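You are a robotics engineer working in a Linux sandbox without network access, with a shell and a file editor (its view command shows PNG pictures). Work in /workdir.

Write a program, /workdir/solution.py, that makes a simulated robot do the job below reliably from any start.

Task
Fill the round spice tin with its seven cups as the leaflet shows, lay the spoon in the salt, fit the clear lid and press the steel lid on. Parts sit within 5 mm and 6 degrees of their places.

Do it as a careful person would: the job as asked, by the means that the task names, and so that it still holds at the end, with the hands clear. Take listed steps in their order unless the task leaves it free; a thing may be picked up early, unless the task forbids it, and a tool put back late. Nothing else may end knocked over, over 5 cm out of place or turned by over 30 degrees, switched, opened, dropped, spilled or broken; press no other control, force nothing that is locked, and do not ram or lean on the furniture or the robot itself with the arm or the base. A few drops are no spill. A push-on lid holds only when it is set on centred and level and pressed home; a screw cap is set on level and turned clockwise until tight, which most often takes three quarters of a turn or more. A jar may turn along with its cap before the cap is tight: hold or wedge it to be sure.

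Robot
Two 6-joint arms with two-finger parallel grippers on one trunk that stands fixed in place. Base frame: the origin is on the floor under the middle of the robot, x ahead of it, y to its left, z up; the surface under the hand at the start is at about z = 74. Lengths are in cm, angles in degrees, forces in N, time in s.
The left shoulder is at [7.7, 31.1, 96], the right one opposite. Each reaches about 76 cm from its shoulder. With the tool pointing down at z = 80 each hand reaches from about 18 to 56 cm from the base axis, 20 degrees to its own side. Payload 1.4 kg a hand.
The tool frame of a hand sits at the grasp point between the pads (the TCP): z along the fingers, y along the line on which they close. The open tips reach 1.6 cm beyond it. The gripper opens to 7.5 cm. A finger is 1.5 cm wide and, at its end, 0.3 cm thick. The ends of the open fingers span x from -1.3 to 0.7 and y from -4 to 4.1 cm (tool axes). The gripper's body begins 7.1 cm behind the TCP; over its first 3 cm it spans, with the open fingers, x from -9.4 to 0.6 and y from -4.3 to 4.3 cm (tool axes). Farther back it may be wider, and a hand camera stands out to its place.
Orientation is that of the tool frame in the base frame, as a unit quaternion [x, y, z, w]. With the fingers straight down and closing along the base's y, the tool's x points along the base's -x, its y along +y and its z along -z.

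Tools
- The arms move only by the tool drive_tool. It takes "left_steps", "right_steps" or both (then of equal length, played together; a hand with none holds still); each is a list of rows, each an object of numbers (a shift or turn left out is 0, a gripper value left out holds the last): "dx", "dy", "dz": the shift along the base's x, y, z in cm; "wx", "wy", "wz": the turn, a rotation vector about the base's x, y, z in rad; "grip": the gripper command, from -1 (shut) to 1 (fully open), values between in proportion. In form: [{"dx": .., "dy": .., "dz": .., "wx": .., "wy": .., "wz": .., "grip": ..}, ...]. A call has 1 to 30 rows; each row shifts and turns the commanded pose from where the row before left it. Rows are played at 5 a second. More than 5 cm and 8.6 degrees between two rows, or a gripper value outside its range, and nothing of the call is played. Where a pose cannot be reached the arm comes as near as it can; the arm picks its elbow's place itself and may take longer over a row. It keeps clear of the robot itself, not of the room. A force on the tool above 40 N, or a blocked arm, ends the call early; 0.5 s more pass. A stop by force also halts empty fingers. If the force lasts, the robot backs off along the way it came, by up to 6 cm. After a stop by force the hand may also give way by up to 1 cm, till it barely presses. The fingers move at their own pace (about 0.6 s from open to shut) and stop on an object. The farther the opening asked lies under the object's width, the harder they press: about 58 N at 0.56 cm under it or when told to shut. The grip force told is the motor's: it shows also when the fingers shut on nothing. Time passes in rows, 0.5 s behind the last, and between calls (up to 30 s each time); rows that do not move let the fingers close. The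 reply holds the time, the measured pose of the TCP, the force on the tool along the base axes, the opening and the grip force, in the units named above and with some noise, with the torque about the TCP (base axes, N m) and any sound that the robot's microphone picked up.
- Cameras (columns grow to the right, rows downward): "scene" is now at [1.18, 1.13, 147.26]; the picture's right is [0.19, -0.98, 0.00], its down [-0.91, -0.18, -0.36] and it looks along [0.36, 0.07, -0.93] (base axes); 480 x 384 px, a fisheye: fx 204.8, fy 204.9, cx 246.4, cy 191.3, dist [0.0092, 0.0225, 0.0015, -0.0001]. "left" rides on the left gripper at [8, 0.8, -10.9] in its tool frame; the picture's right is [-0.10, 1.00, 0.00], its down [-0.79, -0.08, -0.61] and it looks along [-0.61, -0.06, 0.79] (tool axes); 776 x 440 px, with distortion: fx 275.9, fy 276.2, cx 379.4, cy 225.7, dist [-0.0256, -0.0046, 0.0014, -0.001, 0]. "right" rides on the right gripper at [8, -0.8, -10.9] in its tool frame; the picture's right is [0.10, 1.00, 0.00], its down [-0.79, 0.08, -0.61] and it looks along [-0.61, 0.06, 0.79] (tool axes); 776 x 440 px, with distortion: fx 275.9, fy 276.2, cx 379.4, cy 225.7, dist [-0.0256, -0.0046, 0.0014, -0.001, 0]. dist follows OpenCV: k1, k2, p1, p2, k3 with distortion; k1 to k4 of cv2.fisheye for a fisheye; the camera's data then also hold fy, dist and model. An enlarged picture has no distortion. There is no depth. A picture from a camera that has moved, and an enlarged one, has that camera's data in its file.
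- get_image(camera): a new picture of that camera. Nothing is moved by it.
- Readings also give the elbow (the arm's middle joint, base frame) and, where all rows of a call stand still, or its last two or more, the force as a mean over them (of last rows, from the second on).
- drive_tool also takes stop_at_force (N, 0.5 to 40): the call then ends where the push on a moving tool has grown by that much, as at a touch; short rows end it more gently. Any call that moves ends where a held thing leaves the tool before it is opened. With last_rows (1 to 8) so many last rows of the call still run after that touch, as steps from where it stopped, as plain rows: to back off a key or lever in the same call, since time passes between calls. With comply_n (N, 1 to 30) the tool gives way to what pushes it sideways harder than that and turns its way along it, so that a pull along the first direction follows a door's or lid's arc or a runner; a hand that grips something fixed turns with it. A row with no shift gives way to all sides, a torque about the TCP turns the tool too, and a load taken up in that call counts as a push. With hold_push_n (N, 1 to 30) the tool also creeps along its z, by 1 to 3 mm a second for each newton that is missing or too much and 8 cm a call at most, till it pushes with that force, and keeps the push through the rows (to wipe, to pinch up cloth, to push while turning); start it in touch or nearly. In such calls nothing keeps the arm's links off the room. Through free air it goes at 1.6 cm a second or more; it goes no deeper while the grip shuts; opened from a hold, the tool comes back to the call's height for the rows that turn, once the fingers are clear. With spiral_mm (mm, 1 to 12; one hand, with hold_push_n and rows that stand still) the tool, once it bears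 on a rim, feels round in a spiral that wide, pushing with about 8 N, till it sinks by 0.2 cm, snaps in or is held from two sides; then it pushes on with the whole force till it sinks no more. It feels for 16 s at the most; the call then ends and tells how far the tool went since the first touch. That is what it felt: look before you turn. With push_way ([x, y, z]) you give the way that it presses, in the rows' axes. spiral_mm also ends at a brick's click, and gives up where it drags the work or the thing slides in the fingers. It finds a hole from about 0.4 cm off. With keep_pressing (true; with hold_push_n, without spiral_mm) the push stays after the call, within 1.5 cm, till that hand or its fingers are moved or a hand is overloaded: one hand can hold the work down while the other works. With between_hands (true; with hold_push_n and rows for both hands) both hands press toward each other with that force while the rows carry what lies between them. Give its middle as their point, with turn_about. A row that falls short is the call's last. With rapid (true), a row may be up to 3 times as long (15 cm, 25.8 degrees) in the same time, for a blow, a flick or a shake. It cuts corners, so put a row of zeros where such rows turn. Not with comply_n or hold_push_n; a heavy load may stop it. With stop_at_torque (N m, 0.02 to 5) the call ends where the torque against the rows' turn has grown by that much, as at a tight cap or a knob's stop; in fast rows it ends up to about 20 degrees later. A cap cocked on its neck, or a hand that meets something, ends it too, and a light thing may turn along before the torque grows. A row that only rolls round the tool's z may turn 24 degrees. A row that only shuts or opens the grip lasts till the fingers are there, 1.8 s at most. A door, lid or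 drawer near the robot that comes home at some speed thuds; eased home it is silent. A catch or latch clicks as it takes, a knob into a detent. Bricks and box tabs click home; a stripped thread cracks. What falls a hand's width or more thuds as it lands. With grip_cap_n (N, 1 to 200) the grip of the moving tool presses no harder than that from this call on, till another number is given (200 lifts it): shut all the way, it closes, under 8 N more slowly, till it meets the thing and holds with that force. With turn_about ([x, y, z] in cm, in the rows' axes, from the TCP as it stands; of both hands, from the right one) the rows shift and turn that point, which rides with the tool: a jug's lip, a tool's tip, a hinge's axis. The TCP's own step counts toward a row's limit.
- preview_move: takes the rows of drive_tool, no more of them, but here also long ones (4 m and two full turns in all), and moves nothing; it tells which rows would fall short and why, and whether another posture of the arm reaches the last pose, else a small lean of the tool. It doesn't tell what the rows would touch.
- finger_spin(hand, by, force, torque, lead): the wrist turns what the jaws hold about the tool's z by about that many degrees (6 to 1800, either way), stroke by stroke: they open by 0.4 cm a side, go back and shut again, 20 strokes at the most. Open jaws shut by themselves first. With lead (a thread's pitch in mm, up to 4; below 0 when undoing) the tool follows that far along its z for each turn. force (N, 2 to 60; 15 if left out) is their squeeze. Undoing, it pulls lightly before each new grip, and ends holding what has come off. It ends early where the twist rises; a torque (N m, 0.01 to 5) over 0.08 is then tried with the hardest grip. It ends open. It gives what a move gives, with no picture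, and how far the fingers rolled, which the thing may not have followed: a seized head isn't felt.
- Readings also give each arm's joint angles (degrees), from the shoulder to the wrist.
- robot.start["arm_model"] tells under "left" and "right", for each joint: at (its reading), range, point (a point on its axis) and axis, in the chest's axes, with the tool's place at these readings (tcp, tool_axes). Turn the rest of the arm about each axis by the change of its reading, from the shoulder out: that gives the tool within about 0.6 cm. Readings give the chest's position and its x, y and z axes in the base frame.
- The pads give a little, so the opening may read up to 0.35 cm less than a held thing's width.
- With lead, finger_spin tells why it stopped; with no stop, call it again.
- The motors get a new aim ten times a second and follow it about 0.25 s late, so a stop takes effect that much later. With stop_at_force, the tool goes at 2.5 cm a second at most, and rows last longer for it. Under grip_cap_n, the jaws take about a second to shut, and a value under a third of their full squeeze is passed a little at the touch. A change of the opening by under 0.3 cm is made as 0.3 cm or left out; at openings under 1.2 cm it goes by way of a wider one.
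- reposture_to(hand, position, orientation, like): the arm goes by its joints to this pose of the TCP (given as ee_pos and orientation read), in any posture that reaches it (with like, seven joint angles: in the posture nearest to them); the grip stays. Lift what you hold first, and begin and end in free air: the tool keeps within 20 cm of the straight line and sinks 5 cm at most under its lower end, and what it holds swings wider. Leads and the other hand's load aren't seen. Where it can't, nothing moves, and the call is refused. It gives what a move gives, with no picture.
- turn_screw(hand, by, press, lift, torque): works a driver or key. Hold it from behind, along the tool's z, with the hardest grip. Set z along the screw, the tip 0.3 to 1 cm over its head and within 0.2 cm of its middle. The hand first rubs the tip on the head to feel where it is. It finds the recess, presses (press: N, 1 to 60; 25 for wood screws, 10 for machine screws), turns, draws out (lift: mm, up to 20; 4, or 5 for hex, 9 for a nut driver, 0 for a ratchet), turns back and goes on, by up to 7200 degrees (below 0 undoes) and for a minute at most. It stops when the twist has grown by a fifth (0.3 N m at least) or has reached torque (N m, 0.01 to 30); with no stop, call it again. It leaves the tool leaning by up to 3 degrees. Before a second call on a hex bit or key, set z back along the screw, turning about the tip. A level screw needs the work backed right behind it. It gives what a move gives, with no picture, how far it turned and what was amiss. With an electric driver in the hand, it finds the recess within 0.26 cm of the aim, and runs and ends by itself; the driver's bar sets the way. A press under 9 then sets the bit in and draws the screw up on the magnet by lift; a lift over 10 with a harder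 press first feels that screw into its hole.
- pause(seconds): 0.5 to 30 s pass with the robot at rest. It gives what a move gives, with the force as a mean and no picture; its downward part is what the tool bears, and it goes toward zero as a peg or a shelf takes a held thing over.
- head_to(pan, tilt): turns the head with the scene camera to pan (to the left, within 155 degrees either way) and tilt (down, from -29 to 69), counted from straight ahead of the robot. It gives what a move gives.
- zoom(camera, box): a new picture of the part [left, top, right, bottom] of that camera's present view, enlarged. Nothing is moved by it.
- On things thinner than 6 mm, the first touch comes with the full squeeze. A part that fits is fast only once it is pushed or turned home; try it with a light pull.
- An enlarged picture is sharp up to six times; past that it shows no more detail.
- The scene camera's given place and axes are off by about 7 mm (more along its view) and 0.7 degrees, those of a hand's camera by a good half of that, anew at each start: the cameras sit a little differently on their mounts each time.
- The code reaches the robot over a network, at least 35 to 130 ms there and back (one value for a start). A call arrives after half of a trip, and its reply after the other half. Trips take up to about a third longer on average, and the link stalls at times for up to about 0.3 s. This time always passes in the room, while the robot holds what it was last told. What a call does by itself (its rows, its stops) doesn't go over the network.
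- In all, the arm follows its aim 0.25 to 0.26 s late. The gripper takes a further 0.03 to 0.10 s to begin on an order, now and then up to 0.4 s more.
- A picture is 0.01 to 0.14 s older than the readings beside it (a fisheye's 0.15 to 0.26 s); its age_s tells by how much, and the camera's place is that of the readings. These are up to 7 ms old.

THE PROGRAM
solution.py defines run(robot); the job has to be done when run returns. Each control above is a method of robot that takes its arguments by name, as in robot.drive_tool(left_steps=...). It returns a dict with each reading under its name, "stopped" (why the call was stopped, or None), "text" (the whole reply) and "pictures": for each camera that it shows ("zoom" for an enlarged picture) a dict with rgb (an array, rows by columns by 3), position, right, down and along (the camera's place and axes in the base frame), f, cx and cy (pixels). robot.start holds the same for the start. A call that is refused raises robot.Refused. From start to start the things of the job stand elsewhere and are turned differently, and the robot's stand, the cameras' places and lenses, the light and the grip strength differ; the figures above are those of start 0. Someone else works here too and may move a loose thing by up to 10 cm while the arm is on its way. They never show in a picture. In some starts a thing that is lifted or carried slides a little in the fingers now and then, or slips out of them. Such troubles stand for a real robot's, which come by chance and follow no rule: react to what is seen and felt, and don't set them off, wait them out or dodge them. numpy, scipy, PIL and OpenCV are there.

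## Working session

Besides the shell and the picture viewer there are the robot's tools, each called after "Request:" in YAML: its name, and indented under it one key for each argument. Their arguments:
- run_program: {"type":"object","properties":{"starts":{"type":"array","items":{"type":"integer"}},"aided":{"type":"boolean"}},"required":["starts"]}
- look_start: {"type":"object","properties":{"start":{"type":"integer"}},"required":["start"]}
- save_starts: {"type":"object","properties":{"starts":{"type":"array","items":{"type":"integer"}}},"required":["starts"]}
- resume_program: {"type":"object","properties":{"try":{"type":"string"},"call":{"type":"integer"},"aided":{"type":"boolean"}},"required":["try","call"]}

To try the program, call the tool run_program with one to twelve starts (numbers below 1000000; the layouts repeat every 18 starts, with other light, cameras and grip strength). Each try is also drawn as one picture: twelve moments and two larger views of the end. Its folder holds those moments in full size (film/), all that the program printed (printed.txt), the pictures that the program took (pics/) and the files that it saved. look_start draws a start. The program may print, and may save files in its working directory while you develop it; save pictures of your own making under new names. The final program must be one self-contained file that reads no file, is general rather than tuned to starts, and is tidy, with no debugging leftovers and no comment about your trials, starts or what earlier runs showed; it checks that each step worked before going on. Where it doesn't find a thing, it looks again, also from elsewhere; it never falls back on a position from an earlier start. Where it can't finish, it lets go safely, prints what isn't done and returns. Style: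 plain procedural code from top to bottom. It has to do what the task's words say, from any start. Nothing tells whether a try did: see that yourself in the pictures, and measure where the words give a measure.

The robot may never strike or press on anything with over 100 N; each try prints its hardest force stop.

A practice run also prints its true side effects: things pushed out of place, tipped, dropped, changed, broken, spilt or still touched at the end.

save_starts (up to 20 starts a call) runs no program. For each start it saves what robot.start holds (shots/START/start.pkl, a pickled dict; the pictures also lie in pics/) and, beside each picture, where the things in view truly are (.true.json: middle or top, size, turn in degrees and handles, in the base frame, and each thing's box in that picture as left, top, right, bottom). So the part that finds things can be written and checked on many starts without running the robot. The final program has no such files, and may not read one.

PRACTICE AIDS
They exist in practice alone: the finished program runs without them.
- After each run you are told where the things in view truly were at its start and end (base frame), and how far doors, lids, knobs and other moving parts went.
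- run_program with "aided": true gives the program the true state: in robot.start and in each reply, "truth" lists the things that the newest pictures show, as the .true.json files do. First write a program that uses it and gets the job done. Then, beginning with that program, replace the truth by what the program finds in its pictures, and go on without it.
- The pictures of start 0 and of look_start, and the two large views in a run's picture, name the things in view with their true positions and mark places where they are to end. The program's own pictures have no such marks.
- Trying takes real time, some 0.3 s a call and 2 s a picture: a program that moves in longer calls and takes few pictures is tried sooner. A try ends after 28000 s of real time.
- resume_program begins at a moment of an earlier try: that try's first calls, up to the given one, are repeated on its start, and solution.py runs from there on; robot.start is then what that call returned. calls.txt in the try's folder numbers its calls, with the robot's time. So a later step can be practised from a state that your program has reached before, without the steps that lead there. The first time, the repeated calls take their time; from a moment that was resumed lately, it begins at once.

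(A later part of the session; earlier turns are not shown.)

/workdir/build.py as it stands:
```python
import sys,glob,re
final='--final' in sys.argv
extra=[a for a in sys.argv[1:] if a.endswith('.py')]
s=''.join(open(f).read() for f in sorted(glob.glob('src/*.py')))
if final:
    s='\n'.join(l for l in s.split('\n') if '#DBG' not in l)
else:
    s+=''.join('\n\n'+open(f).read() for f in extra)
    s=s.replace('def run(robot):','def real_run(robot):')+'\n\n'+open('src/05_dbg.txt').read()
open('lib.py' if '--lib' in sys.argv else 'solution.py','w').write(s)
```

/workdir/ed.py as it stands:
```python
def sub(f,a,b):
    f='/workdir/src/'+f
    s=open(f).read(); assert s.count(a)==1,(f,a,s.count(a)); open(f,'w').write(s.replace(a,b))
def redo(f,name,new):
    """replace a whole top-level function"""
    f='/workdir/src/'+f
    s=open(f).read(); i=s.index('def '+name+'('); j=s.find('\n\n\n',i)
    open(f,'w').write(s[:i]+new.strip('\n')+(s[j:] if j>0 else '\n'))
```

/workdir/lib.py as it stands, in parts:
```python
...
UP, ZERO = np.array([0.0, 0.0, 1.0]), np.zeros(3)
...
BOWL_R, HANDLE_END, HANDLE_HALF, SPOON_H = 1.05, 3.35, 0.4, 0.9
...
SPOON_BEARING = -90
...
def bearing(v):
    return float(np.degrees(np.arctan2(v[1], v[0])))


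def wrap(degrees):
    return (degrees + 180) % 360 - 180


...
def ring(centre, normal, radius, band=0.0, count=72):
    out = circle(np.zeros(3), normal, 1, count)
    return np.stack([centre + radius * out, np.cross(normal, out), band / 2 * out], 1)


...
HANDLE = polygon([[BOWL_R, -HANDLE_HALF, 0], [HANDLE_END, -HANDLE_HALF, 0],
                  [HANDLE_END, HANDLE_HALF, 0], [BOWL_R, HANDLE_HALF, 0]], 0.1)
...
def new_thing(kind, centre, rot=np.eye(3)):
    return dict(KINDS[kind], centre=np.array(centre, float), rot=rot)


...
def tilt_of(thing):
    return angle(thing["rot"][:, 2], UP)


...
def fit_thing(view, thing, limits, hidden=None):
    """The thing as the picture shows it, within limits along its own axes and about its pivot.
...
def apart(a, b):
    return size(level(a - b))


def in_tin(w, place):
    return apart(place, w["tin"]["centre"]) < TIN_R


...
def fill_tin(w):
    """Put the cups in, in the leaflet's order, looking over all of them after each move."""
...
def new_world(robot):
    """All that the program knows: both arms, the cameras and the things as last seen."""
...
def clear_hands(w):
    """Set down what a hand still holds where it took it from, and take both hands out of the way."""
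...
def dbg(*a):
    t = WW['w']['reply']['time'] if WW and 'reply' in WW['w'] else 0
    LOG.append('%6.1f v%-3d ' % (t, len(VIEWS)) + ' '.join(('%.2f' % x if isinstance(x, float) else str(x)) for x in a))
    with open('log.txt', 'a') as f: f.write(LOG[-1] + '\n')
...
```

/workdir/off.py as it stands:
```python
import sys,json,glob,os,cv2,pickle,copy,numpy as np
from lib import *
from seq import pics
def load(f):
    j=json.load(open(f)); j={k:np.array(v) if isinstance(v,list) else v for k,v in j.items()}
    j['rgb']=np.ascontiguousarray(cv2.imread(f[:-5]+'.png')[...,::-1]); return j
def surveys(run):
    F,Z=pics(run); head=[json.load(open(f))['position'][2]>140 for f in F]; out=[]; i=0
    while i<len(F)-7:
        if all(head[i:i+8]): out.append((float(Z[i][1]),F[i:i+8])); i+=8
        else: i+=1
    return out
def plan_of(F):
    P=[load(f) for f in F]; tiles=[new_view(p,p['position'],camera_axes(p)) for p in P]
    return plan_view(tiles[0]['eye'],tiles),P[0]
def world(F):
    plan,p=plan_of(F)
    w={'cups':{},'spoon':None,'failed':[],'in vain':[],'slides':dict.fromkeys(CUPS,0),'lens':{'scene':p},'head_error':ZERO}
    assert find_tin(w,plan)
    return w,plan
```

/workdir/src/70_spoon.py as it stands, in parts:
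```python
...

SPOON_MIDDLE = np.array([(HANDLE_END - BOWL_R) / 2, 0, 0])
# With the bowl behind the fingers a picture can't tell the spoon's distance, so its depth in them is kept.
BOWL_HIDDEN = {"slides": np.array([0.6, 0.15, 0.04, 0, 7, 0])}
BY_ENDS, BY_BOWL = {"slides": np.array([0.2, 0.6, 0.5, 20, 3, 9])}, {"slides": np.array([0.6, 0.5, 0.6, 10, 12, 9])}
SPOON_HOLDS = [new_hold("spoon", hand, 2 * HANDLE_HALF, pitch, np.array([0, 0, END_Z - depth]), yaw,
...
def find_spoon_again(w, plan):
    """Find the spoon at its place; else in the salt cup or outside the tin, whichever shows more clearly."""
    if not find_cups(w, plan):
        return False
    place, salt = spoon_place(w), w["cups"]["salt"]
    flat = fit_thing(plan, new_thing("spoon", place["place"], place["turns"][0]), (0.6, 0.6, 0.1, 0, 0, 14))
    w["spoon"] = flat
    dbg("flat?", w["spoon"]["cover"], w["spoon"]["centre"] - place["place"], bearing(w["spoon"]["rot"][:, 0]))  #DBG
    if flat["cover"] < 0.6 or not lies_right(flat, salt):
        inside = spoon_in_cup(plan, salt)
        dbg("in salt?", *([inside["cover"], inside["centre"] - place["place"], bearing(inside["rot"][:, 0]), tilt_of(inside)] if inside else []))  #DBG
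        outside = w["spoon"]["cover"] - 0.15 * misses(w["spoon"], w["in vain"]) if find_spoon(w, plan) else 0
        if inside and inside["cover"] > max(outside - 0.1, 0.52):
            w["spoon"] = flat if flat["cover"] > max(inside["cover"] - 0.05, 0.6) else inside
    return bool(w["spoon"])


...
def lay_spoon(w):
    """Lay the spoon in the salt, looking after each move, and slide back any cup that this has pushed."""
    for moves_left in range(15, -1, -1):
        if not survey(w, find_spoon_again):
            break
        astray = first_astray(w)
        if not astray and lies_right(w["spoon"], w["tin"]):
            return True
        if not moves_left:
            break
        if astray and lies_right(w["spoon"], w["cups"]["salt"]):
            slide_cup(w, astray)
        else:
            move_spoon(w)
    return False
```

```bash
cd /workdir && sed -n 10,36p runs/077_start90145/log.txt | cut -c1-200; for r in 047_start90037 050_start90037 052_start90042 055_start90042 056_start90042 060_start90071 061_start90085 065_start90095 068_start90104; do echo == $r; grep -E "flat\? 0\.[6-9]|in salt\? 0\.[5-9]|==== little" runs/$r/log.txt | tail -6 | cut -c1-170; done; cat src/40_plan.py | sed -n 60,132p
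```

```text
1153.7 v1      standing 0.70 1.00 13 [-5.77  0.06 -2.5 ]
1153.7 v1   flat3x 0.75 [-0.03 -0.15  0.02] -84.73
1153.7 v2   flat? 0.75 [-0.08 -0.14  0.03] -84.75
1153.7 v2   in salt? 0.72321343 [-0.06 -0.07  0.01] -87.61 7.89
1153.7 v3   cups [0.14 0.11 0.06 0.12 0.06 0.07 0.2 ] [4 5 0 2 1 3 6] [0.67 0.81 0.95 0.97 1.   0.95 0.75] [0.   0.05 0.01]
1153.7 v3      standing 0.67 0.68 0 [ 0.01 -0.02 -2.5 ]
1153.7 v3      standing 0.81 0.94 3 [-2.63  5.08 -2.5 ]
1153.7 v3      standing 0.95 0.96 1 [ 3.03  4.82 -2.5 ]
1153.7 v3      standing 0.97 0.90 2 [ 5.84 -0.2  -2.5 ]
1153.7 v3      standing 1.00 1.00 0 [ 2.86 -4.98 -2.5 ]
1153.7 v3      standing 0.95 0.94 1 [-3.   -4.95 -2.5 ]
1153.7 v3      standing 0.75 1.00 2 [-5.77  0.06 -2.5 ]
1153.7 v3   flat3x 0.74 [-0.01 -0.16 -0.01] -84.53
1153.7 v4   flat? 0.75 [-0.05 -0.13 -0.  ] -84.96
1153.7 v4   in salt? 0.6992774 [-0.07 -0.08  0.02] -87.97 8.78
1153.7 v5   cups [0.15 0.11 0.05 0.11 0.05 0.07 0.18] [4 5 0 2 1 3 6] [0.68 0.81 0.95 0.97 1.   0.93 0.69] [0.   0.06 0.  ]
1153.7 v5      standing 0.68 0.67 1 [ 0.01 -0.03 -2.5 ]
1153.7 v5      standing 0.81 0.93 2 [-2.62  5.07 -2.5 ]
1153.7 v5      standing 0.95 0.96 0 [ 3.04  4.82 -2.5 ]
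1153.7 v5      standing 0.97 0.91 2 [ 5.84 -0.2  -2.5 ]
1153.7 v5      standing 1.00 1.00 1 [ 2.87 -4.99 -2.5 ]
1153.7 v5      standing 0.93 0.93 1 [-3.   -4.95 -2.5 ]
1153.7 v5      standing 0.69 1.00 13 [-5.76  0.06 -2.5 ]
1153.7 v5   flat3x 0.75 [-0.02 -0.14 -0.  ] -84.60
1153.7 v6   flat? 0.76 [-0.06 -0.13  0.03] -85.13
1153.7 v7   cups [0.14 0.11 0.06 0.14 0.06 0.06 0.17] [4 5 0 2 1 3 6] [0.68 0.8  0.96 0.97 1.   0.95 0.71] [0.   0.05 0.01]
1153.7 v7      standing 0.68 0.68 0 [ 0.02 -0.02 -2.5 ]
== 047_start90037
1084.0 v163 ==== little spice spoon right pitch 10 yaw -180 w 0.8 [-2.17  0.    1.48] room 0.27 [40.96  6.62 75.65] -107 -> [ 49.58 -11.92  77.35] -90 TIN
1175.0 v174 in salt? 0.69 [ 0.13 -0.55  0.22] -84.86 27.41
1175.0 v174 ==== little spice spoon left pitch 20 yaw 0 w 0.8 [2.07 0.   0.35] room 0.35 [ 49.71 -12.5   77.57] -85 -> [37.36 -2.8  74.9 ] -120 STOP
== 050_start90037
1179.4 v4   flat? 0.65 [-0.44 -0.03 -0.02] -75.31
1179.4 v4   in salt? 0.57405454 [ 0.07 -0.55  0.19] -81.03 24.88
1179.4 v4   ==== little spice spoon left pitch 30 yaw 0 w 0.8 [1.91 0.   0.  ] room 0.28 [ 49.7  -12.52  77.54] -81 -> [37.39 -2.74 74.9 ] -115 STOP
1349.5 v10  ==== little spice spoon right pitch 0 yaw -180 w 0.8 [-2.2  0.   1.1] room 0.40 [37.46 -2.81 74.85] -115 -> [ 49.6  -11.96  77.35] -90 TIN
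1452.2 v26  flat? 0.68 [-0.14 -0.02  0.04] -87.48
== 052_start90042
 870.4 v137 in salt? 0.5456665 [-1.82 -2.87  1.67] 5.86 32.42
 895.7 v138 ==== little spice spoon right pitch -30 yaw 90 w 4.4 [0.3  1.15 1.1 ] room 0.00 [42.95 -7.39 75.  ] -2 -> [ 37.15 -23.68  74.9 ] 175 STOP
 982.7 v144 in salt? 0.5066862 [-2.01 -2.84  1.7 ] 8.76 25.07
1004.8 v145 ==== little spice spoon right pitch -5 yaw -180 w 0.8 [-2.19  0.    0.91] room 0.46 [ 37.02 -23.56  74.85] 176 -> [ 51.96 -22.34  77.35] -90 TIN
1079.9 v150 ==== little spice spoon right pitch 10 yaw -180 w 0.8 [-2.17  0.    1.48] room 0.27 [ 37.05 -23.57  74.85] 176 -> [ 51.98 -22.34  77.35] -90 TIN
1158.2 v163 flat? 0.75 [-0.02  0.03  0.08] -90.94
== 055_start90042
 898.0 v4   ==== little spice spoon right pitch -40 yaw -210 w 2.1 [0. 0. 1.] room 0.00 [43.44 -7.25 75.15] -1 -> [50.15 -2.18 75.7 ] 0 STOP
1008.1 v11  ==== little spice spoon right pitch -40 yaw -210 w 2.1 [0. 0. 1.] room 0.00 [43.6 -7.2 75. ] -2 -> [50.1  -2.16 75.7 ] -5 STOP
1113.6 v18  ==== little spice spoon right pitch -30 yaw 90 w 4.4 [0.3  1.15 1.1 ] room 0.00 [43.63 -7.37 75.  ] -1 -> [ 37.11 -23.71  74.9 ] 175 STOP
1213.6 v24  in salt? 0.5263678 [-1.77 -2.9   1.67] 8.25 31.23
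1236.9 v26  ==== little spice spoon right pitch 0 yaw -180 w 0.8 [-2.2  0.   1.1] room 0.40 [ 37.17 -23.79  74.85] 175 -> [ 51.96 -22.49  77.35] -90 TIN
1320.2 v39  flat? 0.66 [ 0.09 -0.05  0.03] -92.24
== 056_start90042
 853.8 v2   in salt? 0.5226886 [-1.39 -2.85  1.55] 25.26 18.87
 894.6 v4   ==== little spice spoon right pitch -35 yaw 90 w 4.4 [0.3  1.15 1.1 ] room 0.25 [43.44 -7.25 75.15] -1 -> [ 37.17 -23.7   74.9 ] 175 STOP
1025.3 v12  ==== little spice spoon right pitch 0 yaw -180 w 0.8 [-2.2  0.   1.1] room 0.40 [ 37.17 -23.25  74.85] 173 -> [ 51.89 -22.46  77.35] -90 TIN
1100.1 v25  flat? 0.77 [-0.    0.1   0.02] -92.42
== 060_start90071
 932.9 v152 in salt? 0.5018518 [-1.73 -3.15  1.71] 11.61 28.16
 968.2 v153 ==== little spice spoon right pitch -5 yaw -180 w 0.8 [-2.19  0.    0.91] room 0.46 [31.93  3.99 75.65] -126 -> [ 48.69 -15.15  77.35] -90 TIN
1071.6 v168 flat? 0.69 [0.01 0.07 0.02] -90.94
== 061_start90085
1118.9 v171 in salt? 0.52173716 [-1.9  -3.22  1.78] 12.95 27.48
1151.8 v172 ==== little spice spoon left pitch 15 yaw -180 w 0.8 [-2.13  0.    1.67] room 0.33 [40.38  1.75 75.1 ] 41 -> [ 37.49 -10.34  74.9 ] -180 STOP
1241.6 v178 in salt? 0.5443731 [-2.01 -3.09  1.74] 11.91 24.87
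1269.7 v179 ==== little spice spoon right pitch 15 yaw -180 w 0.8 [-2.13  0.    1.67] room 0.15 [39.12 -8.94 74.85] 180 -> [ 54.15 -10.44  77.35] -90 TIN
1371.6 v193 flat? 0.68 [-0.01  0.05  0.04] -89.44
== 065_start90095
 984.4 v160 in salt? 0.5077564 [-1.77 -3.18  1.72] 13.61 27.62
1016.5 v161 ==== little spice spoon left pitch 25 yaw 0 w 0.8 [1.99 0.   0.17] room 0.50 [49.8  10.35 75.65] -29 -> [ 37.33 -10.38  74.9 ] -110 STOP
1127.7 v168 ==== little spice spoon right pitch 5 yaw -180 w 0.8 [-2.19  0.    1.29] room 0.34 [37.89 -9.02 74.85] -110 -> [ 51.66 -11.91  77.35] -90 TIN
1233.5 v183 flat? 0.69 [0.   0.   0.02] -88.56
== 068_start90104
 895.7 v148 in salt? 0.5153501 [-1.63 -3.09  1.67] 11.47 27.62
 929.5 v149 ==== little spice spoon right pitch -5 yaw -180 w 0.8 [-2.19  0.    0.91] room 0.45 [34.09  0.79 74.85] -93 -> [ 48.01 -11.67  77.35] -90 TIN
1030.7 v162 flat? 0.74 [-0.02 -0.12  0.01] -90.26


def ease(w, arm, pos, rot, hand, things):
    """How much room, in cm, each pose leaves to the things, the trunk and the ends of the arm's reach.
    The robot keeps the gripper's long side farthest off the trunk, and the camera must see past the trunk."""
    error = usual_offset(arm)
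    reach = np.minimum(inverse(arm, pos - error, rot)[1], inverse(arm, pos - error + 5 * UP, rot)[1] + 3)
    result, near = (reach - 8) / 30 - 9 * (reach < 1), reach >= 1
    points = np.float32(pos[near, None] + hand @ rot[near].transpose(0, 2, 1))
    height, ahead = points[..., 2] - TABLE_Z, points[..., 0] - error[0] - TRUNK_X
    rooms = [result[near], height[:, -len(BODY_POINTS):].min(1) - BOARD_H - 1, height.min(1) + 0.4,
             distance_to(beyond_board(w, points), height - BOARD_H, -0.4),
             distance_to(ahead, height - TRUNK_H, 1.5 - np.minimum(hand[:, 0], 0) / 6) / 3,
             (ahead[:, -len(CAMERA_POINTS):].min(1) + 1.5) / 3]
    for top, inner, outer, margin in things:
        out = np.hypot(points[..., 0] - top[0], points[..., 1] - top[1])
        rooms.append(distance_to(np.maximum(out - outer, inner - out), points[..., 2] - top[2], margin))
    result[near] = np.min(rooms, 0)
    return result


def rate(w, holds, station):
    """The station, with the room that each hold leaves in each turn, and with each hold's best turn."""
    things, rooms, best = obstacles(w, station["centre"]), [], []
    for hold in holds:
        arm, hand = w[hold["hand"]], np.r_[finger_points(hold["width"] + station["spare"]), BODY_POINTS]
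        pos, rot = tool_pose(hold, station["centre"], station["turns"])
        rooms.append(ease(w, arm, pos, rot, hand, things))
        straight_wrist = rot[:, :, 1] @ np.cross(UP, unit(pos[0] - arm["shoulder"]))
        best.append(np.argmax(np.minimum(rooms[-1], 0.8) + straight_wrist / 50))
    rooms = np.array(rooms)
    return dict(station, rooms=rooms, room=np.minimum(rooms[range(len(holds)), best], 0.6), rots=station["turns"][best])


def free_stops(w, radius, height, spare):
    """Stations where a thing of this radius and height can stand clear of the others."""
    others = [(cup["centre"], CUP_R) for cup in w["cups"].values()] + [(w["tin"]["centre"], TIN_R)]
    if w["spoon"]:
        others.append((w["spoon"]["centre"], HANDLE_END))
    return [new_station(spot + height * UP, any_heading(np.eye(3)), spare) for spot in w["spots"]
            if all(apart(spot, centre) > radius + r + 1.8 for centre, r in others)]


def best_move(holds, start, end):
    """The hold that leaves most room at both of two rated stations, with those stations and that room."""
    room = np.minimum(start["room"], end["room"])
    k = np.argmax(room + 2 * np.minimum(room, 0) - [hold["odd"] for hold in holds])
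    return {"hold": holds[k], "room": room[k],
            "start": dict(start, rot=start["rots"][k]), "end": dict(end, rot=end["rots"][k])}


def plan_move(w, holds, start, end, stops):
    """The move from start to end or, if no one grip suits both, to the best stop on the way.
    Grips like one that has failed at this start count for less. A tight start is no reason for a tight end."""
    failed = [hold for hold, centre in w["failed"] if apart(centre, start["centre"]) < 1]
    start, end = rate(w, holds, start), rate(w, holds, end)
    start["room"] -= [0.4 * sum(hold["hand"] == bad["hand"] and size(hold["rot"] - bad["rot"]) < 0.3 for bad in failed)
                      for hold in holds]
    start["room"] -= min(start["room"].max(), 0)
    move = best_move(holds, start, end)
    room = move["room"] + 0.1
    if room < min(start["room"].max(), end["room"].max(), 0.3):
        for stop in sorted(stops, key=lambda stop: apart(stop["centre"], end["centre"])):
            stop = rate(w, holds, stop)
            if holds[0]["turns"][2]:
                legs = [np.minimum(stop["rooms"], other["room"][:, None]).max(0) for other in (start, end)]
                suits = sum(np.roll(np.minimum(*legs), k) for k in range(-4, 5))
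                stop = rate(w, holds, dict(stop, turns=stop["turns"][[suits.argmax()]]))
            first = best_move(holds, start, stop)
            least = np.sort([first["room"], best_move(holds, stop, end)["room"]]) @ [0.9, 0.1]
            if least > room:
                move, room = first, least + 0.03
    return move
```

```bash
cd /workdir && python3 - <<'E'
from ed import *
sub('70_spoon.py','''SPOON_MIDDLE = np.array([(HANDLE_END - BOWL_R) / 2, 0, 0])
''','''SPOON_MIDDLE = np.array([(HANDLE_END - BOWL_R) / 2, 0, 0])
# From afar the handle's edges step with the pixels, so the heading shows best with most weight on the bowl.
SPOON_TOP = {"outline": np.r_[ring(ZERO, UP, BOWL_R - 0.08, 0, 100), HANDLE], "seen_from": None}
''')
sub('70_spoon.py','''    w["spoon"] = flat
''','''    flat["rot"] = fit_thing(plan, flat | SPOON_TOP, (0.3, 0.3, 0.1, 0, 0, 10))["rot"]
    w["spoon"] = flat
''')
redo('70_spoon.py','lies_right','''def skew_of(spoon):
    """By how much the spoon is turned from the way that the leaflet shows."""
    return abs(wrap(bearing(spoon["rot"][:, 0]) - SPOON_BEARING))


def lies_right(spoon, under):
    """Whether the spoon lies level, turned as the leaflet shows, and centred on the thing under it."""
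    middle = spoon["centre"] + spoon["rot"] @ SPOON_MIDDLE
    return apart(middle, under["centre"]) < 0.4 and tilt_of(spoon) < 12 and skew_of(spoon) < 5.5
''')
sub('70_spoon.py','''    """Lay the spoon in the salt, looking after each move, and slide back any cup that this has pushed."""''',
'''    """Lay the spoon in the salt, looking after each move, and slide back any cup that this has pushed.
    While there are moves to spare, a spoon that is only just straight enough is laid again."""''')
sub('70_spoon.py','''        if not astray and lies_right(w["spoon"], w["tin"]):
''','''        if not astray and lies_right(w["spoon"], w["tin"]) and (skew_of(w["spoon"]) < 4 or moves_left < 10):
''')
E
sed -n '/^def find_spoon_again/,$p' src/70_spoon.py; python3 build.py --lib; cat > t95.py <<'E'
from off import *
D=pickle.load(open('/tmp/sp.pkl','rb')); e=[];m=[]
for d in D:
    flat=new_thing('spoon',d[6],d[7])
    r=fit_thing(dict(d[2]),flat|SPOON_TOP,(0.3,0.3,0.1,0,0,10)); e.append(bearing(r['rot'][:,0])-d[1])
print(np.sqrt(np.mean(np.square(e))),np.round(e,1))
E
python3 t95.py; cat > x18.py <<'E'
real_skew, real_move_spoon = skew_of, move_spoon
H = {"forced": False}


def skew_of(spoon):
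    return real_skew(spoon) if H["forced"] or real_skew(spoon) > 4.5 else 4.5


def move_spoon(w):
    if in_tin(w, w["spoon"]["centre"]):
        H["forced"] = True
        dbg("RELAY", bearing(w["spoon"]["rot"][:, 0]))
    real_move_spoon(w)


def run(robot):
    w = new_world(robot)
    print(fill_tin(w) and lay_spoon(w))
    clear_hands(w)
E
python3 build.py x18.py
```

```text
def find_spoon_again(w, plan):
    """Find the spoon at its place; else in the salt cup or outside the tin, whichever shows more clearly."""
    if not find_cups(w, plan):
        return False
    place, salt = spoon_place(w), w["cups"]["salt"]
    flat = fit_thing(plan, new_thing("spoon", place["place"], place["turns"][0]), (0.6, 0.6, 0.1, 0, 0, 14))
    flat["rot"] = fit_thing(plan, flat | SPOON_TOP, (0.3, 0.3, 0.1, 0, 0, 10))["rot"]
    w["spoon"] = flat
    dbg("flat?", w["spoon"]["cover"], w["spoon"]["centre"] - place["place"], bearing(w["spoon"]["rot"][:, 0]))  #DBG
    if flat["cover"] < 0.6 or not lies_right(flat, salt):
        inside = spoon_in_cup(plan, salt)
        dbg("in salt?", *([inside["cover"], inside["centre"] - place["place"], bearing(inside["rot"][:, 0]), tilt_of(inside)] if inside else []))  #DBG
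        outside = w["spoon"]["cover"] - 0.15 * misses(w["spoon"], w["in vain"]) if find_spoon(w, plan) else 0
        if inside and inside["cover"] > max(outside - 0.1, 0.52):
            w["spoon"] = flat if flat["cover"] > max(inside["cover"] - 0.05, 0.6) else inside
    return bool(w["spoon"])


def skew_of(spoon):
    """By how much the spoon is turned from the way that the leaflet shows."""
    return abs(wrap(bearing(spoon["rot"][:, 0]) - SPOON_BEARING))


def lies_right(spoon, under):
    """Whether the spoon lies level, turned as the leaflet shows, and centred on the thing under it."""
    middle = spoon["centre"] + spoon["rot"] @ SPOON_MIDDLE
    return apart(middle, under["centre"]) < 0.4 and tilt_of(spoon) < 12 and skew_of(spoon) < 5.5


def lay_spoon(w):
    """Lay the spoon in the salt, looking after each move, and slide back any cup that this has pushed.
    While there are moves to spare, a spoon that is only just straight enough is laid again."""
    for moves_left in range(15, -1, -1):
        if not survey(w, find_spoon_again):
            break
        astray = first_astray(w)
        if not astray and lies_right(w["spoon"], w["tin"]) and (skew_of(w["spoon"]) < 4 or moves_left < 10):
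            return True
        if not moves_left:
            break
        if astray and lies_right(w["spoon"], w["cups"]["salt"]):
            slide_cup(w, astray)
        else:
            move_spoon(w)
    return False
0.9402700137854875 [ 2.1  1.5 -0.9 -0.7 -1.7  0.5 -0.1 -0.5 -0.4  0.7  1.1 -1.2 -1.  -0.3 -0.3 -0.8 -1.1 -0.5 -0.7 -0.6  1.   1.   0.1  0.5  0.7  1.2]
```

```bash
cd /workdir && python3 - <<'E'
from ed import *
sub('70_spoon.py','skew_of(spoon) < 5.5','skew_of(spoon) < 5')
E
python3 build.py x18.py; python3 -c "import solution"
```

```text
(no output)
```

Request:
run_program:
  starts: [90158,90161,90163,90164,90165,90168,90169,90145]
  aided: true

```text
start 90158: the program ran to its end; ended at 1806 s after 1405 calls; force stops 0; side effects: none; picture: runs/089_start90158/film.png
truly, at the start (base frame, cm): round spice tin middle [48.5, -12.0, 77.4], turned -90.0 degrees; salt cup middle [45.0, 7.5, 76.8], turned -90.0 degrees; turmeric cup middle [44.0, 14.9, 76.8], turned -15.0 degrees; chilli cup middle [64.4, 12.3, 76.0], turned 76.0 degrees; fennel cup middle [54.0, 7.5, 76.8], turned -90.0 degrees; mustard cup middle [38.4, 31.3, 76.7], turned 94.0 degrees; coriander cup middle [48.0, 27.4, 76.8], turned -22.0 degrees; cumin cup middle [61.2, 26.1, 76.4], turned -12.0 degrees; little spice spoon middle [34.7, 0.2, 74.4], turned -91.0 degrees; clear inner lid middle [38.6, -61.5, 75.5], turned -74.0 degrees; spice tin lid middle [36.8, -36.4, 76.1], turned 37.0 degrees; square beech board middle [45.0, 16.5, 74.4], turned -90.0 degrees; grey drying mat middle [46.9, -44.1, 74.2], turned -90.0 degrees
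truly, at the end (base frame, cm): round spice tin middle [48.5, -12.0, 77.4], turned -90.0 degrees; salt cup middle [48.5, -11.9, 76.3], turned -80.0 degrees; turmeric cup middle [54.2, -12.1, 76.3], turned -91.0 degrees; chilli cup middle [51.5, -7.0, 76.3], turned 65.0 degrees; fennel cup middle [45.9, -6.9, 76.3], turned -27.0 degrees; mustard cup middle [42.7, -11.9, 76.3], turned -7.0 degrees; coriander cup middle [45.6, -16.8, 76.3], turned -48.0 degrees; cumin cup middle [51.2, -16.9, 76.3], turned 168.0 degrees; little spice spoon middle [48.7, -12.1, 76.9], turned -91.0 degrees; clear inner lid middle [38.6, -61.5, 75.5], turned -74.0 degrees; spice tin lid middle [36.8, -36.4, 76.1], turned 37.0 degrees; grey drying mat middle [46.9, -44.1, 74.2], turned -90.0 degrees
A move was cut short: stopped in row 3 (right hand): the held thing left the tool; the commanded pose is now the measured one
True

start 90161: the program ran to its end; ended at 1154 s after 954 calls; force stops 0; side effects: none; picture: runs/089_start90161/film.png
truly, at the start (base frame, cm): round spice tin middle [48.5, -17.0, 77.4], turned -90.0 degrees; salt cup middle [45.1, 5.3, 76.8], turned -91.0 degrees; turmeric cup middle [36.0, 19.9, 76.8], turned -125.0 degrees; chilli cup middle [62.3, 12.7, 76.0], turned -126.0 degrees; fennel cup middle [54.1, 5.1, 76.8], turned -91.0 degrees; mustard cup middle [38.8, 28.2, 76.8], turned -53.0 degrees; coriander cup middle [46.2, 15.5, 76.8], turned -70.0 degrees; cumin cup middle [54.3, 14.1, 76.8], turned -91.0 degrees; little spice spoon middle [31.3, 2.4, 75.2], turned -124.0 degrees; clear inner lid middle [43.5, -64.2, 75.5], turned 134.0 degrees; spice tin lid middle [46.0, -37.8, 76.1], turned 175.0 degrees; square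 beech board middle [45.3, 14.3, 74.4], turned -91.0 degrees; grey drying mat middle [47.7, -46.8, 74.2], turned -88.0 degrees
truly, at the end (base frame, cm): round spice tin middle [48.5, -17.0, 77.4], turned -90.0 degrees; salt cup middle [48.6, -17.2, 76.3], turned -118.0 degrees; turmeric cup middle [54.3, -17.0, 76.3], turned 166.0 degrees; chilli cup middle [51.5, -11.9, 76.3], turned -129.0 degrees; fennel cup middle [45.7, -11.9, 76.3], turned -42.0 degrees; mustard cup middle [42.8, -17.0, 76.3], turned -132.0 degrees; coriander cup middle [45.7, -21.8, 76.3], turned -84.0 degrees; cumin cup middle [51.3, -22.1, 76.3], turned 72.0 degrees; little spice spoon middle [48.6, -17.3, 76.9], turned -90.0 degrees; clear inner lid middle [43.5, -64.2, 75.5], turned 134.0 degrees; spice tin lid middle [46.0, -37.8, 76.1], turned 175.0 degrees; grey drying mat middle [47.7, -46.8, 74.2], turned -88.0 degrees
True

start 90163: the program ran to its end; ended at 1225 s after 983 calls; force stops 0; side effects: none; picture: runs/089_start90163/film.png
truly, at the start (base frame, cm): round spice tin middle [49.1, -12.8, 77.4], turned -84.0 degrees; salt cup middle [34.3, 18.3, 76.5], turned -48.0 degrees; turmeric cup middle [47.7, 31.9, 76.5], turned 2.0 degrees; chilli cup middle [66.3, 16.6, 76.4], turned -93.0 degrees; fennel cup middle [59.0, 7.5, 76.8], turned -90.0 degrees; mustard cup middle [57.6, 28.3, 76.8], turned -31.0 degrees; coriander cup middle [50.7, 19.7, 76.8], turned 88.0 degrees; cumin cup middle [59.0, 16.5, 76.8], turned -90.0 degrees; little spice spoon middle [40.2, 5.7, 75.2], turned -105.0 degrees; clear inner lid middle [47.0, -58.9, 75.5], turned -140.0 degrees; spice tin lid middle [53.7, -33.9, 76.1], turned -179.0 degrees;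 grey drying mat middle [52.9, -44.2, 74.2], turned -92.0 degrees
truly, at the end (base frame, cm): round spice tin middle [49.1, -12.8, 77.4], turned -84.0 degrees; salt cup middle [49.1, -12.7, 76.3], turned -84.0 degrees; turmeric cup middle [54.9, -12.9, 76.3], turned -67.0 degrees; chilli cup middle [52.1, -8.0, 76.3], turned -104.0 degrees; fennel cup middle [46.4, -7.7, 76.3], turned -172.0 degrees; mustard cup middle [43.3, -12.7, 76.3], turned -75.0 degrees; coriander cup middle [46.1, -17.6, 76.3], turned 119.0 degrees; cumin cup middle [51.9, -17.7, 76.3], turned 156.0 degrees; little spice spoon middle [49.1, -12.9, 76.9], turned -90.0 degrees; clear inner lid middle [47.0, -58.9, 75.5], turned -140.0 degrees; spice tin lid middle [53.7, -33.9, 76.1], turned -179.0 degrees; grey drying mat middle [52.9, -44.2, 74.2], turned -92.0 degrees
True

start 90164: the program ran to its end; ended at 1421 s after 1146 calls; force stops 0; side effects: none; picture: runs/089_start90164/film.png
truly, at the start (base frame, cm): round spice tin middle [53.5, -2.0, 77.4], turned -90.0 degrees; salt cup middle [50.0, 17.5, 76.8], turned -90.0 degrees; turmeric cup middle [41.0, 26.5, 76.8], turned -90.0 degrees; chilli cup middle [59.0, 35.5, 76.8], turned -90.0 degrees; fennel cup middle [59.0, 17.5, 76.8], turned -90.0 degrees; mustard cup middle [52.9, 43.3, 76.0], turned -12.0 degrees; coriander cup middle [41.3, 40.3, 76.8], turned -9.0 degrees; cumin cup middle [63.4, 27.3, 76.8], turned -18.0 degrees; little spice spoon middle [39.7, 12.4, 75.0], turned 157.0 degrees; clear inner lid middle [39.8, -49.3, 75.5], turned 8.0 degrees; spice tin lid middle [54.7, -24.9, 76.1], turned 91.0 degrees; grey drying mat middle [50.1, -33.4, 74.2], turned -89.0 degrees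; square beech board middle [50.0, 26.5, 74.4], turned -90.0 degrees
truly, at the end (base frame, cm): round spice tin middle [53.5, -2.0, 77.4], turned -90.0 degrees; salt cup middle [53.4, -1.9, 76.3], turned -111.0 degrees; turmeric cup middle [59.2, -2.0, 76.3], turned -108.0 degrees; chilli cup middle [56.2, 3.1, 76.3], turned -137.0 degrees; fennel cup middle [50.4, 3.1, 76.3], turned -139.0 degrees; mustard cup middle [47.9, -2.1, 76.3], turned -114.0 degrees; coriander cup middle [50.9, -7.0, 76.3], turned -53.0 degrees; cumin cup middle [56.6, -7.1, 76.3], turned -75.0 degrees; little spice spoon middle [53.6, -2.0, 76.9], turned -92.0 degrees; clear inner lid middle [39.8, -49.3, 75.5], turned 8.0 degrees; spice tin lid middle [54.7, -24.9, 76.1], turned 91.0 degrees
True

start 90165: the program ran to its end; ended at 911 s after 711 calls; force stops 0; side effects: none; picture: runs/089_start90165/film.png
truly, at the start (base frame, cm): round spice tin middle [43.5, -2.0, 77.4], turned -90.0 degrees; salt cup middle [40.0, 17.5, 76.8], turned -90.0 degrees; turmeric cup middle [29.5, 27.7, 76.8], turned 2.0 degrees; chilli cup middle [58.4, 36.9, 76.0], turned -141.0 degrees; fennel cup middle [49.0, 17.5, 76.8], turned -90.0 degrees; mustard cup middle [37.0, 41.7, 76.5], turned 172.0 degrees; coriander cup middle [27.7, 42.9, 76.4], turned -69.0 degrees; cumin cup middle [58.4, 24.2, 76.0], turned 138.0 degrees; little spice spoon middle [34.4, 17.5, 75.2], turned -90.0 degrees; clear inner lid middle [37.0, -46.0, 75.5], turned 67.0 degrees; spice tin lid middle [42.9, -24.3, 76.1], turned 86.0 degrees; grey drying mat middle [37.6, -32.5, 74.2], turned -94.0 degrees; square beech board middle [40.0, 26.5, 74.4], turned -90.0 degrees
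truly, at the end (base frame, cm): round spice tin middle [43.5, -2.0, 77.4], turned -90.0 degrees; salt cup middle [43.7, -1.9, 76.3], turned -112.0 degrees; turmeric cup middle [49.3, -2.0, 76.3], turned -79.0 degrees; chilli cup middle [46.5, 3.0, 76.3], turned -110.0 degrees; fennel cup middle [40.6, 3.0, 76.3], turned -135.0 degrees; mustard cup middle [37.7, -1.8, 76.3], turned 146.0 degrees; coriander cup middle [40.7, -6.7, 76.3], turned -62.0 degrees; cumin cup middle [46.3, -7.2, 76.3], turned 67.0 degrees; little spice spoon middle [43.6, -2.0, 76.9], turned -91.0 degrees; clear inner lid middle [37.0, -46.0, 75.5], turned 67.0 degrees; spice tin lid middle [42.9, -24.3, 76.1], turned 86.0 degrees; grey drying mat middle [37.6, -32.5, 74.2], turned -94.0 degrees; square beech board middle [40.0, 26.5, 74.4], turned -90.0 degrees
A move was cut short: stopped in row 4 (left hand): the held thing left the tool; the commanded pose is now the measured one
True

start 90168: the program ran to its end; ended at 1177 s after 933 calls; force stops 0; side effects: none; picture: runs/089_start90168/film.png
truly, at the start (base frame, cm): round spice tin middle [51.7, -24.2, 77.4], turned -88.0 degrees; salt cup middle [50.0, -2.5, 76.8], turned -90.0 degrees; turmeric cup middle [41.0, 6.5, 76.8], turned -90.0 degrees; chilli cup middle [68.3, 16.8, 76.0], turned -66.0 degrees; fennel cup middle [59.0, -2.5, 76.8], turned -90.0 degrees; mustard cup middle [58.5, 4.7, 76.8], turned -100.0 degrees; coriander cup middle [51.9, 12.9, 76.8], turned -102.0 degrees; cumin cup middle [68.9, 7.4, 76.0], turned 161.0 degrees; little spice spoon middle [44.4, -8.0, 74.7], turned -1.0 degrees; clear inner lid middle [50.5, -69.0, 75.5], turned 147.0 degrees; spice tin lid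 middle [56.0, -46.7, 76.1], turned 178.0 degrees; square beech board middle [50.0, 6.5, 74.4], turned -90.0 degrees
truly, at the end (base frame, cm): round spice tin middle [51.7, -24.2, 77.4], turned -88.0 degrees; salt cup middle [51.8, -24.1, 76.3], turned -120.0 degrees; turmeric cup middle [57.6, -24.3, 76.3], turned -150.0 degrees; chilli cup middle [54.7, -19.2, 76.3], turned -73.0 degrees; fennel cup middle [48.9, -19.2, 76.3], turned -31.0 degrees; mustard cup middle [46.2, -24.1, 76.3], turned -143.0 degrees; coriander cup middle [48.9, -28.9, 76.3], turned -148.0 degrees; cumin cup middle [54.6, -29.2, 76.3], turned 90.0 degrees; little spice spoon middle [51.8, -24.1, 76.9], turned -90.0 degrees; clear inner lid middle [50.5, -69.0, 75.5], turned 147.0 degrees; spice tin lid middle [56.0, -46.7, 76.1], turned 178.0 degrees; grey drying mat middle [52.6, -58.8, 74.2], turned -94.0 degrees
True

start 90169: the program ran to its end; ended at 1314 s after 1067 calls; force stops 0; side effects: none; picture: runs/089_start90169/film.png
truly, at the start (base frame, cm): round spice tin middle [50.5, -23.7, 77.4], turned -90.0 degrees; salt cup middle [49.9, -0.6, 76.8], turned -90.0 degrees; turmeric cup middle [38.6, 10.6, 76.8], turned -172.0 degrees; chilli cup middle [70.3, 12.7, 76.0], turned -151.0 degrees; fennel cup middle [63.2, 1.5, 76.8], turned -180.0 degrees; mustard cup middle [38.2, 21.0, 76.8], turned -169.0 degrees; coriander cup middle [50.4, 12.9, 76.8], turned -56.0 degrees; cumin cup middle [58.9, 8.4, 76.8], turned -90.0 degrees; little spice spoon middle [43.1, -4.7, 75.2], turned -128.0 degrees; clear inner lid middle [41.9, -71.8, 75.5], turned 173.0 degrees; spice tin lid middle [53.1, -49.2, 76.1], turned 21.0 degrees
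truly, at the end (base frame, cm): round spice tin middle [50.7, -23.7, 77.4], turned -91.0 degrees; salt cup middle [50.7, -23.6, 76.3], turned -116.0 degrees; turmeric cup middle [56.6, -23.6, 76.3], turned 121.0 degrees; chilli cup middle [53.7, -18.7, 76.3], turned -147.0 degrees; fennel cup middle [47.8, -18.7, 76.3], turned 84.0 degrees; mustard cup middle [45.1, -23.6, 76.3], turned 171.0 degrees; coriander cup middle [47.9, -28.6, 76.3], turned 18.0 degrees; cumin cup middle [53.7, -28.5, 76.3], turned 124.0 degrees; little spice spoon middle [50.8, -23.7, 76.9], turned -90.0 degrees; clear inner lid middle [41.9, -71.8, 75.5], turned 173.0 degrees; spice tin lid middle [53.1, -49.2, 76.1], turned 21.0 degrees
True

start 90145: the program ran to its end; ended at 1365 s after 1090 calls; force stops 0; side effects: none; picture: runs/089_start90145/film.png
truly, at the start (base frame, cm): round spice tin middle [49.1, -12.8, 77.4], turned -84.0 degrees; salt cup middle [34.3, 18.3, 76.5], turned -48.0 degrees; turmeric cup middle [47.7, 31.9, 76.5], turned 2.0 degrees; chilli cup middle [66.3, 16.6, 76.4], turned -93.0 degrees; fennel cup middle [59.0, 7.5, 76.8], turned -90.0 degrees; mustard cup middle [57.6, 28.3, 76.8], turned -30.0 degrees; coriander cup middle [50.7, 19.7, 76.8], turned 88.0 degrees; cumin cup middle [59.0, 16.5, 76.8], turned -90.0 degrees; little spice spoon middle [40.2, 5.7, 75.2], turned -105.0 degrees; clear inner lid middle [47.0, -58.9, 75.5], turned -140.0 degrees; spice tin lid middle [53.8, -33.9, 76.1], turned -179.0 degrees; square beech board middle [50.0, 16.5, 74.4], turned -90.0 degrees
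truly, at the end (base frame, cm): round spice tin middle [49.1, -12.8, 77.4], turned -84.0 degrees; salt cup middle [49.1, -12.8, 76.3], turned -89.0 degrees; turmeric cup middle [54.9, -12.8, 76.3], turned -65.0 degrees; chilli cup middle [52.2, -7.9, 76.3], turned -105.0 degrees; fennel cup middle [46.5, -7.7, 76.3], turned -161.0 degrees; mustard cup middle [43.5, -12.8, 76.3], turned -69.0 degrees; coriander cup middle [46.3, -17.8, 76.3], turned 131.0 degrees; cumin cup middle [51.9, -17.7, 76.3], turned 161.0 degrees; little spice spoon middle [49.2, -12.9, 76.9], turned -90.0 degrees; clear inner lid middle [47.0, -58.9, 75.5], turned -140.0 degrees; spice tin lid middle [53.8, -33.9, 76.1], turned -179.0 degrees; grey drying mat middle [52.9, -44.2, 74.2], turned -92.0 degrees
True
```

```bash
cd /workdir && for f in runs/089*/log.txt; do echo == $f; grep -E "flat\? 0\.[6-9]|RELAY|==== little|STOPPED|FALLB|NOT SEEN" $f | sed -n '/flat/,$p' | cut -c1-150; done
```

```text
== runs/089_start90145/log.txt
1173.3 v181 flat? 0.73 [ 0.06 -0.01  0.03] -90.51
1173.3 v181 RELAY -90.51
1173.3 v181 ==== little spice spoon right pitch -5 yaw -180 w 0.8 [-2.19  0.    0.91] room 0.35 [ 48.68 -11.92  77.38] -91 -> [ 48.62 -11.91  77.35] -
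1275.0 v199 flat? 0.68 [-0.06 -0.01  0.03] -95.16
1275.0 v199 RELAY -95.16
1275.0 v199 ==== little spice spoon right pitch -5 yaw -180 w 0.8 [-2.19  0.    0.91] room 0.27 [ 48.47 -11.97  77.38] -95 -> [ 48.53 -11.96  77.35] -
1364.7 v213 flat? 0.73 [ 0.1  -0.09 -0.03] -90.97
== runs/089_start90158/log.txt
1475.5 v224 flat? 0.73 [-0.1   0.    0.01] -90.19
1555.6 v235 flat? 0.75 [-0.05 -0.21 -0.02] -90.64
1555.6 v235 RELAY -90.64
1555.6 v235 ==== little spice spoon right pitch -5 yaw -180 w 0.8 [-2.19  0.    0.91] room 0.19 [ 48.95 -11.81  77.33] -91 -> [ 49.   -11.6   77.35] -
1609.0 v240 flat? 0.74 [-0.09 -0.2  -0.  ] -89.06
1609.0 v240 RELAY -89.06
1609.0 v240 ==== little spice spoon right pitch 10 yaw -180 w 0.8 [-2.17  0.    1.48] room 0.03 [ 48.78 -11.92  77.35] -89 -> [ 48.87 -11.72  77.35] -
1730.5 v258 flat? 0.76 [ 0.1  -0.16  0.05] -90.63
1805.2 v269 flat? 0.77 [ 0.15 -0.18  0.04] -90.31
== runs/089_start90161/log.txt
1069.5 v179 flat? 0.67 [-0.18  0.11  0.04] -87.87
1069.5 v179 RELAY -87.87
1069.5 v179 ==== little spice spoon right pitch -5 yaw -180 w 0.8 [-2.19  0.    0.91] room 0.39 [ 49.23 -16.18  77.39] -88 -> [ 49.41 -16.29  77.35] -
1153.2 v192 flat? 0.73 [-0.06 -0.03 -0.01] -90.79
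== runs/089_start90163/log.txt
1129.6 v181 flat? 0.70 [-0.31  0.1   0.03] -91.21
1129.6 v181 RELAY -91.21
1129.6 v181 ==== little spice spoon right pitch -5 yaw -180 w 0.8 [-2.19  0.    0.91] room 0.23 [ 47.91 -10.6   77.38] -91 -> [ 48.22 -10.7   77.35] -
1224.1 v199 flat? 0.72 [-0.14 -0.04  0.  ] -90.29
== runs/089_start90164/log.txt
1244.9 v193 flat? 0.74 [0.24 0.07 0.02] -91.15
1244.9 v193 RELAY -91.15
1244.9 v193 ==== little spice spoon left pitch 45 yaw 0 w 0.8 [ 1.56  0.   -0.46] room 0.22 [54.36  0.02 77.37] -91 -> [54.11 -0.05 77.35] -90 TIN
1336.3 v202 flat? 0.77 [-0.03 -0.08  0.08] -91.25
1420.4 v212 flat? 0.76 [ 0.24 -0.12  0.01] -93.42
== runs/089_start90165/log.txt
 819.2 v135 flat? 0.77 [ 0.04 -0.01 -0.  ] -90.01
 819.2 v135 RELAY -90.01
 819.2 v135 ==== little spice spoon left pitch 30 yaw 0 w 0.8 [1.91 0.   0.  ] room 0.23 [43.44 -0.38 77.35] -90 -> [43.4  -0.38 77.35] -90 TIN
 910.3 v146 flat? 0.77 [-0.04 -0.06  0.01] -91.67
== runs/089_start90168/log.txt
1099.1 v170 flat? 0.73 [-0.06  0.    0.04] -90.20
1099.1 v170 RELAY -90.20
1099.1 v170 ==== little spice spoon right pitch -5 yaw -180 w 0.8 [-2.19  0.    0.91] room 0.35 [ 50.51 -23.95  77.39] -90 -> [ 50.57 -23.95  77.35] -
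1176.0 v183 flat? 0.72 [-0.09  0.01  0.04] -89.18
== runs/089_start90169/log.txt
1163.0 v180 flat? 0.74 [-0.03 -0.19  0.01] -90.01
1163.0 v180 RELAY -90.01
1163.0 v180 ==== little spice spoon right pitch -5 yaw -180 w 0.8 [-2.19  0.    0.91] room 0.22 [ 51.57 -25.95  77.36] -90 -> [ 51.61 -25.76  77.35] -
1241.7 v193 flat? 0.67 [ 0.15 -0.16  0.01] -89.23
1313.2 v204 flat? 0.69 [ 0.14 -0.12  0.03] -89.08
```

```bash
cd /workdir && cp -r src old/src_v23 && python3 build.py --final && python3 undef.py && awk 'length>120' solution.py; grep -nE "dbg|truth|trial|pickle|open\(|cheat|VIEWS|start [0-9]|earlier|tried|run [0-9]" solution.py; grep -n "#" solution.py | cut -c1-170; sed -n 1,30p solution.py; sed -n '/^def clear_hands/,$p' solution.py; python3 - <<'E'
s=open('/workdir/solution.py').read()
import re
print(len(re.findall(r'\n\n\n\n',s)), len(re.findall(r'[ \t]+\n',s)))
E
```

```text
undefined set()
unused ['run']
552:    """Take back what the arm was sent since an earlier state and hasn't followed, lest it spring on once free."""
826:    """How many of these places, where a hand has looked or tried in vain, are where a thing seems to be."""
1497:        return cup["cover"] + 0.1 * ("perched" in cup) - 0.1 * misses(cup, w["tried"])
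1501:    if len(sure) == len(CUPS) or len(w["tried"]) > 15:
1505:    w["fallen"] = max((cup for cup in cups if cup["cover"] > 0.58 and misses(cup, w["tried"]) < 3),
1597:    w["tried"].append(cup["centre"])
1889:         "spoon": None, "failed": [], "in vain": [], "tried": [], "slides": dict.fromkeys(CUPS, 0), "snapped": False}
16:# The parts.
23:# A lid's top above its lower edge, its knob above that top, and the top above the tin's rim once it is on.
27:# Colours, as tones() gives them in a light in which the table shows as TABLE_RGB. Wood is less blue than WOOD.
33:# The leaflet: the salt first, in the middle; then the ring, by bearing from straight ahead.
39:# A finger, in tool axes: its straight edge, its end, and how it widens and thickens from there.
43:# Moving and looking. SLACK: how far each joint, in degrees, trails its command by friction.
51:# ---------------------------------------------------------------- geometry
134:# ---------------------------------------------------------------- the arms
182:# ---------------------------------------------------------------- pictures
281:# ---------------------------------------------------------------- fitting outlines to pictures
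282:# An outline is an array of points by 3 by 3: each point, the line's direction there, and half the
283:# width of the line, if it is a band with two edges such as the top of a thin wall.
377:# ---------------------------------------------------------------- things
378:# A thing is a dict with its "outline", its "centre" (the middle of its top) and its turn "rot".
476:# ---------------------------------------------------------------- moving
661:# ---------------------------------------------------------------- the head camera
913:# ---------------------------------------------------------------- the hand's camera
1027:# ---------------------------------------------------------------- choosing a grip
1028:# A hold is a thing as it lies in a hand's tool axes. A station is a place where a thing is taken or
1029:# set down: its "centre", the "turns" that it may have there and the fingers' "spare" opening.
1030:# A station in or on the tin also has the thing's final "place".
1159:# ---------------------------------------------------------------- taking and setting down
1344:# ---------------------------------------------------------------- the cups
1441:# ---------------------------------------------------------------- a cup that has fallen
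1442:# It may be perched on other cups or lie on its side. A lying cup's centre is its very middle,
1443:# and its x axis points out of its opening.
1606:# ---------------------------------------------------------------- the spoon
1609:# From afar the handle's edges step with the pixels, so the heading shows best with most weight on the bowl.
1611:# With the bowl behind the fingers a picture can't tell the spoon's distance, so its depth in them is kept.
1759:# ---------------------------------------------------------------- the lids
1884:# ---------------------------------------------------------------- the job
"""Fill the round spice tin as its leaflet shows, lay the spoon in the salt and put both lids on.

The head camera finds the things. Every grip and every setting down is then steered by the hand's
own camera, which measures the round rims against the fingertips. Lengths are in cm.
"""
import cv2
import numpy as np
from scipy.optimize import linear_sum_assignment
from scipy.spatial.transform import Rotation

UP, ZERO = np.array([0.0, 0.0, 1.0]), np.zeros(3)
HANDS = ("left", "right")
TABLE_Z = 74.0
SURVEY_X, SURVEY_Y = (12, 84), (-88, 56)

# The parts.
CUP_R, CUP_H, CUP_WALL = 2.7, 4.0, 0.14
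TIN_R, TIN_H, TIN_WALL, TIN_FLOOR = 8.86, 6.8, 0.11, 0.3
BOARD_HALF, BOARD_H = 14.0, 0.8
BOWL_R, HANDLE_END, HANDLE_HALF, SPOON_H = 1.05, 3.35, 0.4, 0.9
SALT_DEPTH = 1.85

# A lid's top above its lower edge, its knob above that top, and the top above the tin's rim once it is on.
LIDS = {"clear lid": {"top": 0.4, "knob": 1.7, "home": -2.1}, "steel lid": {"top": 1.35, "knob": 1.75, "home": 0.45}}
KNOB_WIDTH, SKIRT_OVERLAP = 2.0, 0.9

# Colours, as tones() gives them in a light in which the table shows as TABLE_RGB. Wood is less blue than WOOD.
SPICE_TONES = {"salt": (4.91, -0.05, -0.02), "fennel": (4.14, -0.52, -0.49), "chilli": (3.69, -1.28, 0.54),
               "turmeric": (4.12, -1.78, -0.67), "cumin": (3.72, -0.62, -0.04),
               "coriander": (4.34, -0.54, -0.15), "mustard": (3.34, -0.09, 0.03)}
def clear_hands(w):
    """Set down what a hand still holds where it took it from, and take both hands out of the way."""
    for hand in HANDS:
        arm = w[hand]
        if arm["loaded"]:
            set_on_ground(w, arm, arm["source"])
            let_go(w, arm, arm["source"])
        park(w, arm)


def run(robot):
    """Do the steps in their order, each only once the one before is seen to have worked."""
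    w = new_world(robot)
    steps = {"the cups in the tin": fill_tin, "the spoon in the salt": lay_spoon,
             "the clear lid fitted": fit_clear_lid, "the steel lid pressed on": fit_steel_lid}
    undone = list(steps)
    try:
        for name, step in steps.items():
            if not step(w):
                break
            undone.remove(name)
    except robot.Refused as refusal:
        print("The robot refused a call:", refusal)
    clear_hands(w)
    print("Not done: " + ", ".join(undone) if undone else "Done.")
0 0
```

```bash
cd /workdir && cp solution.py old/final_v9.py && md5sum solution.py
```

```text
e0a9a0b4fe3de5f59334f99f71595684  solution.py
```

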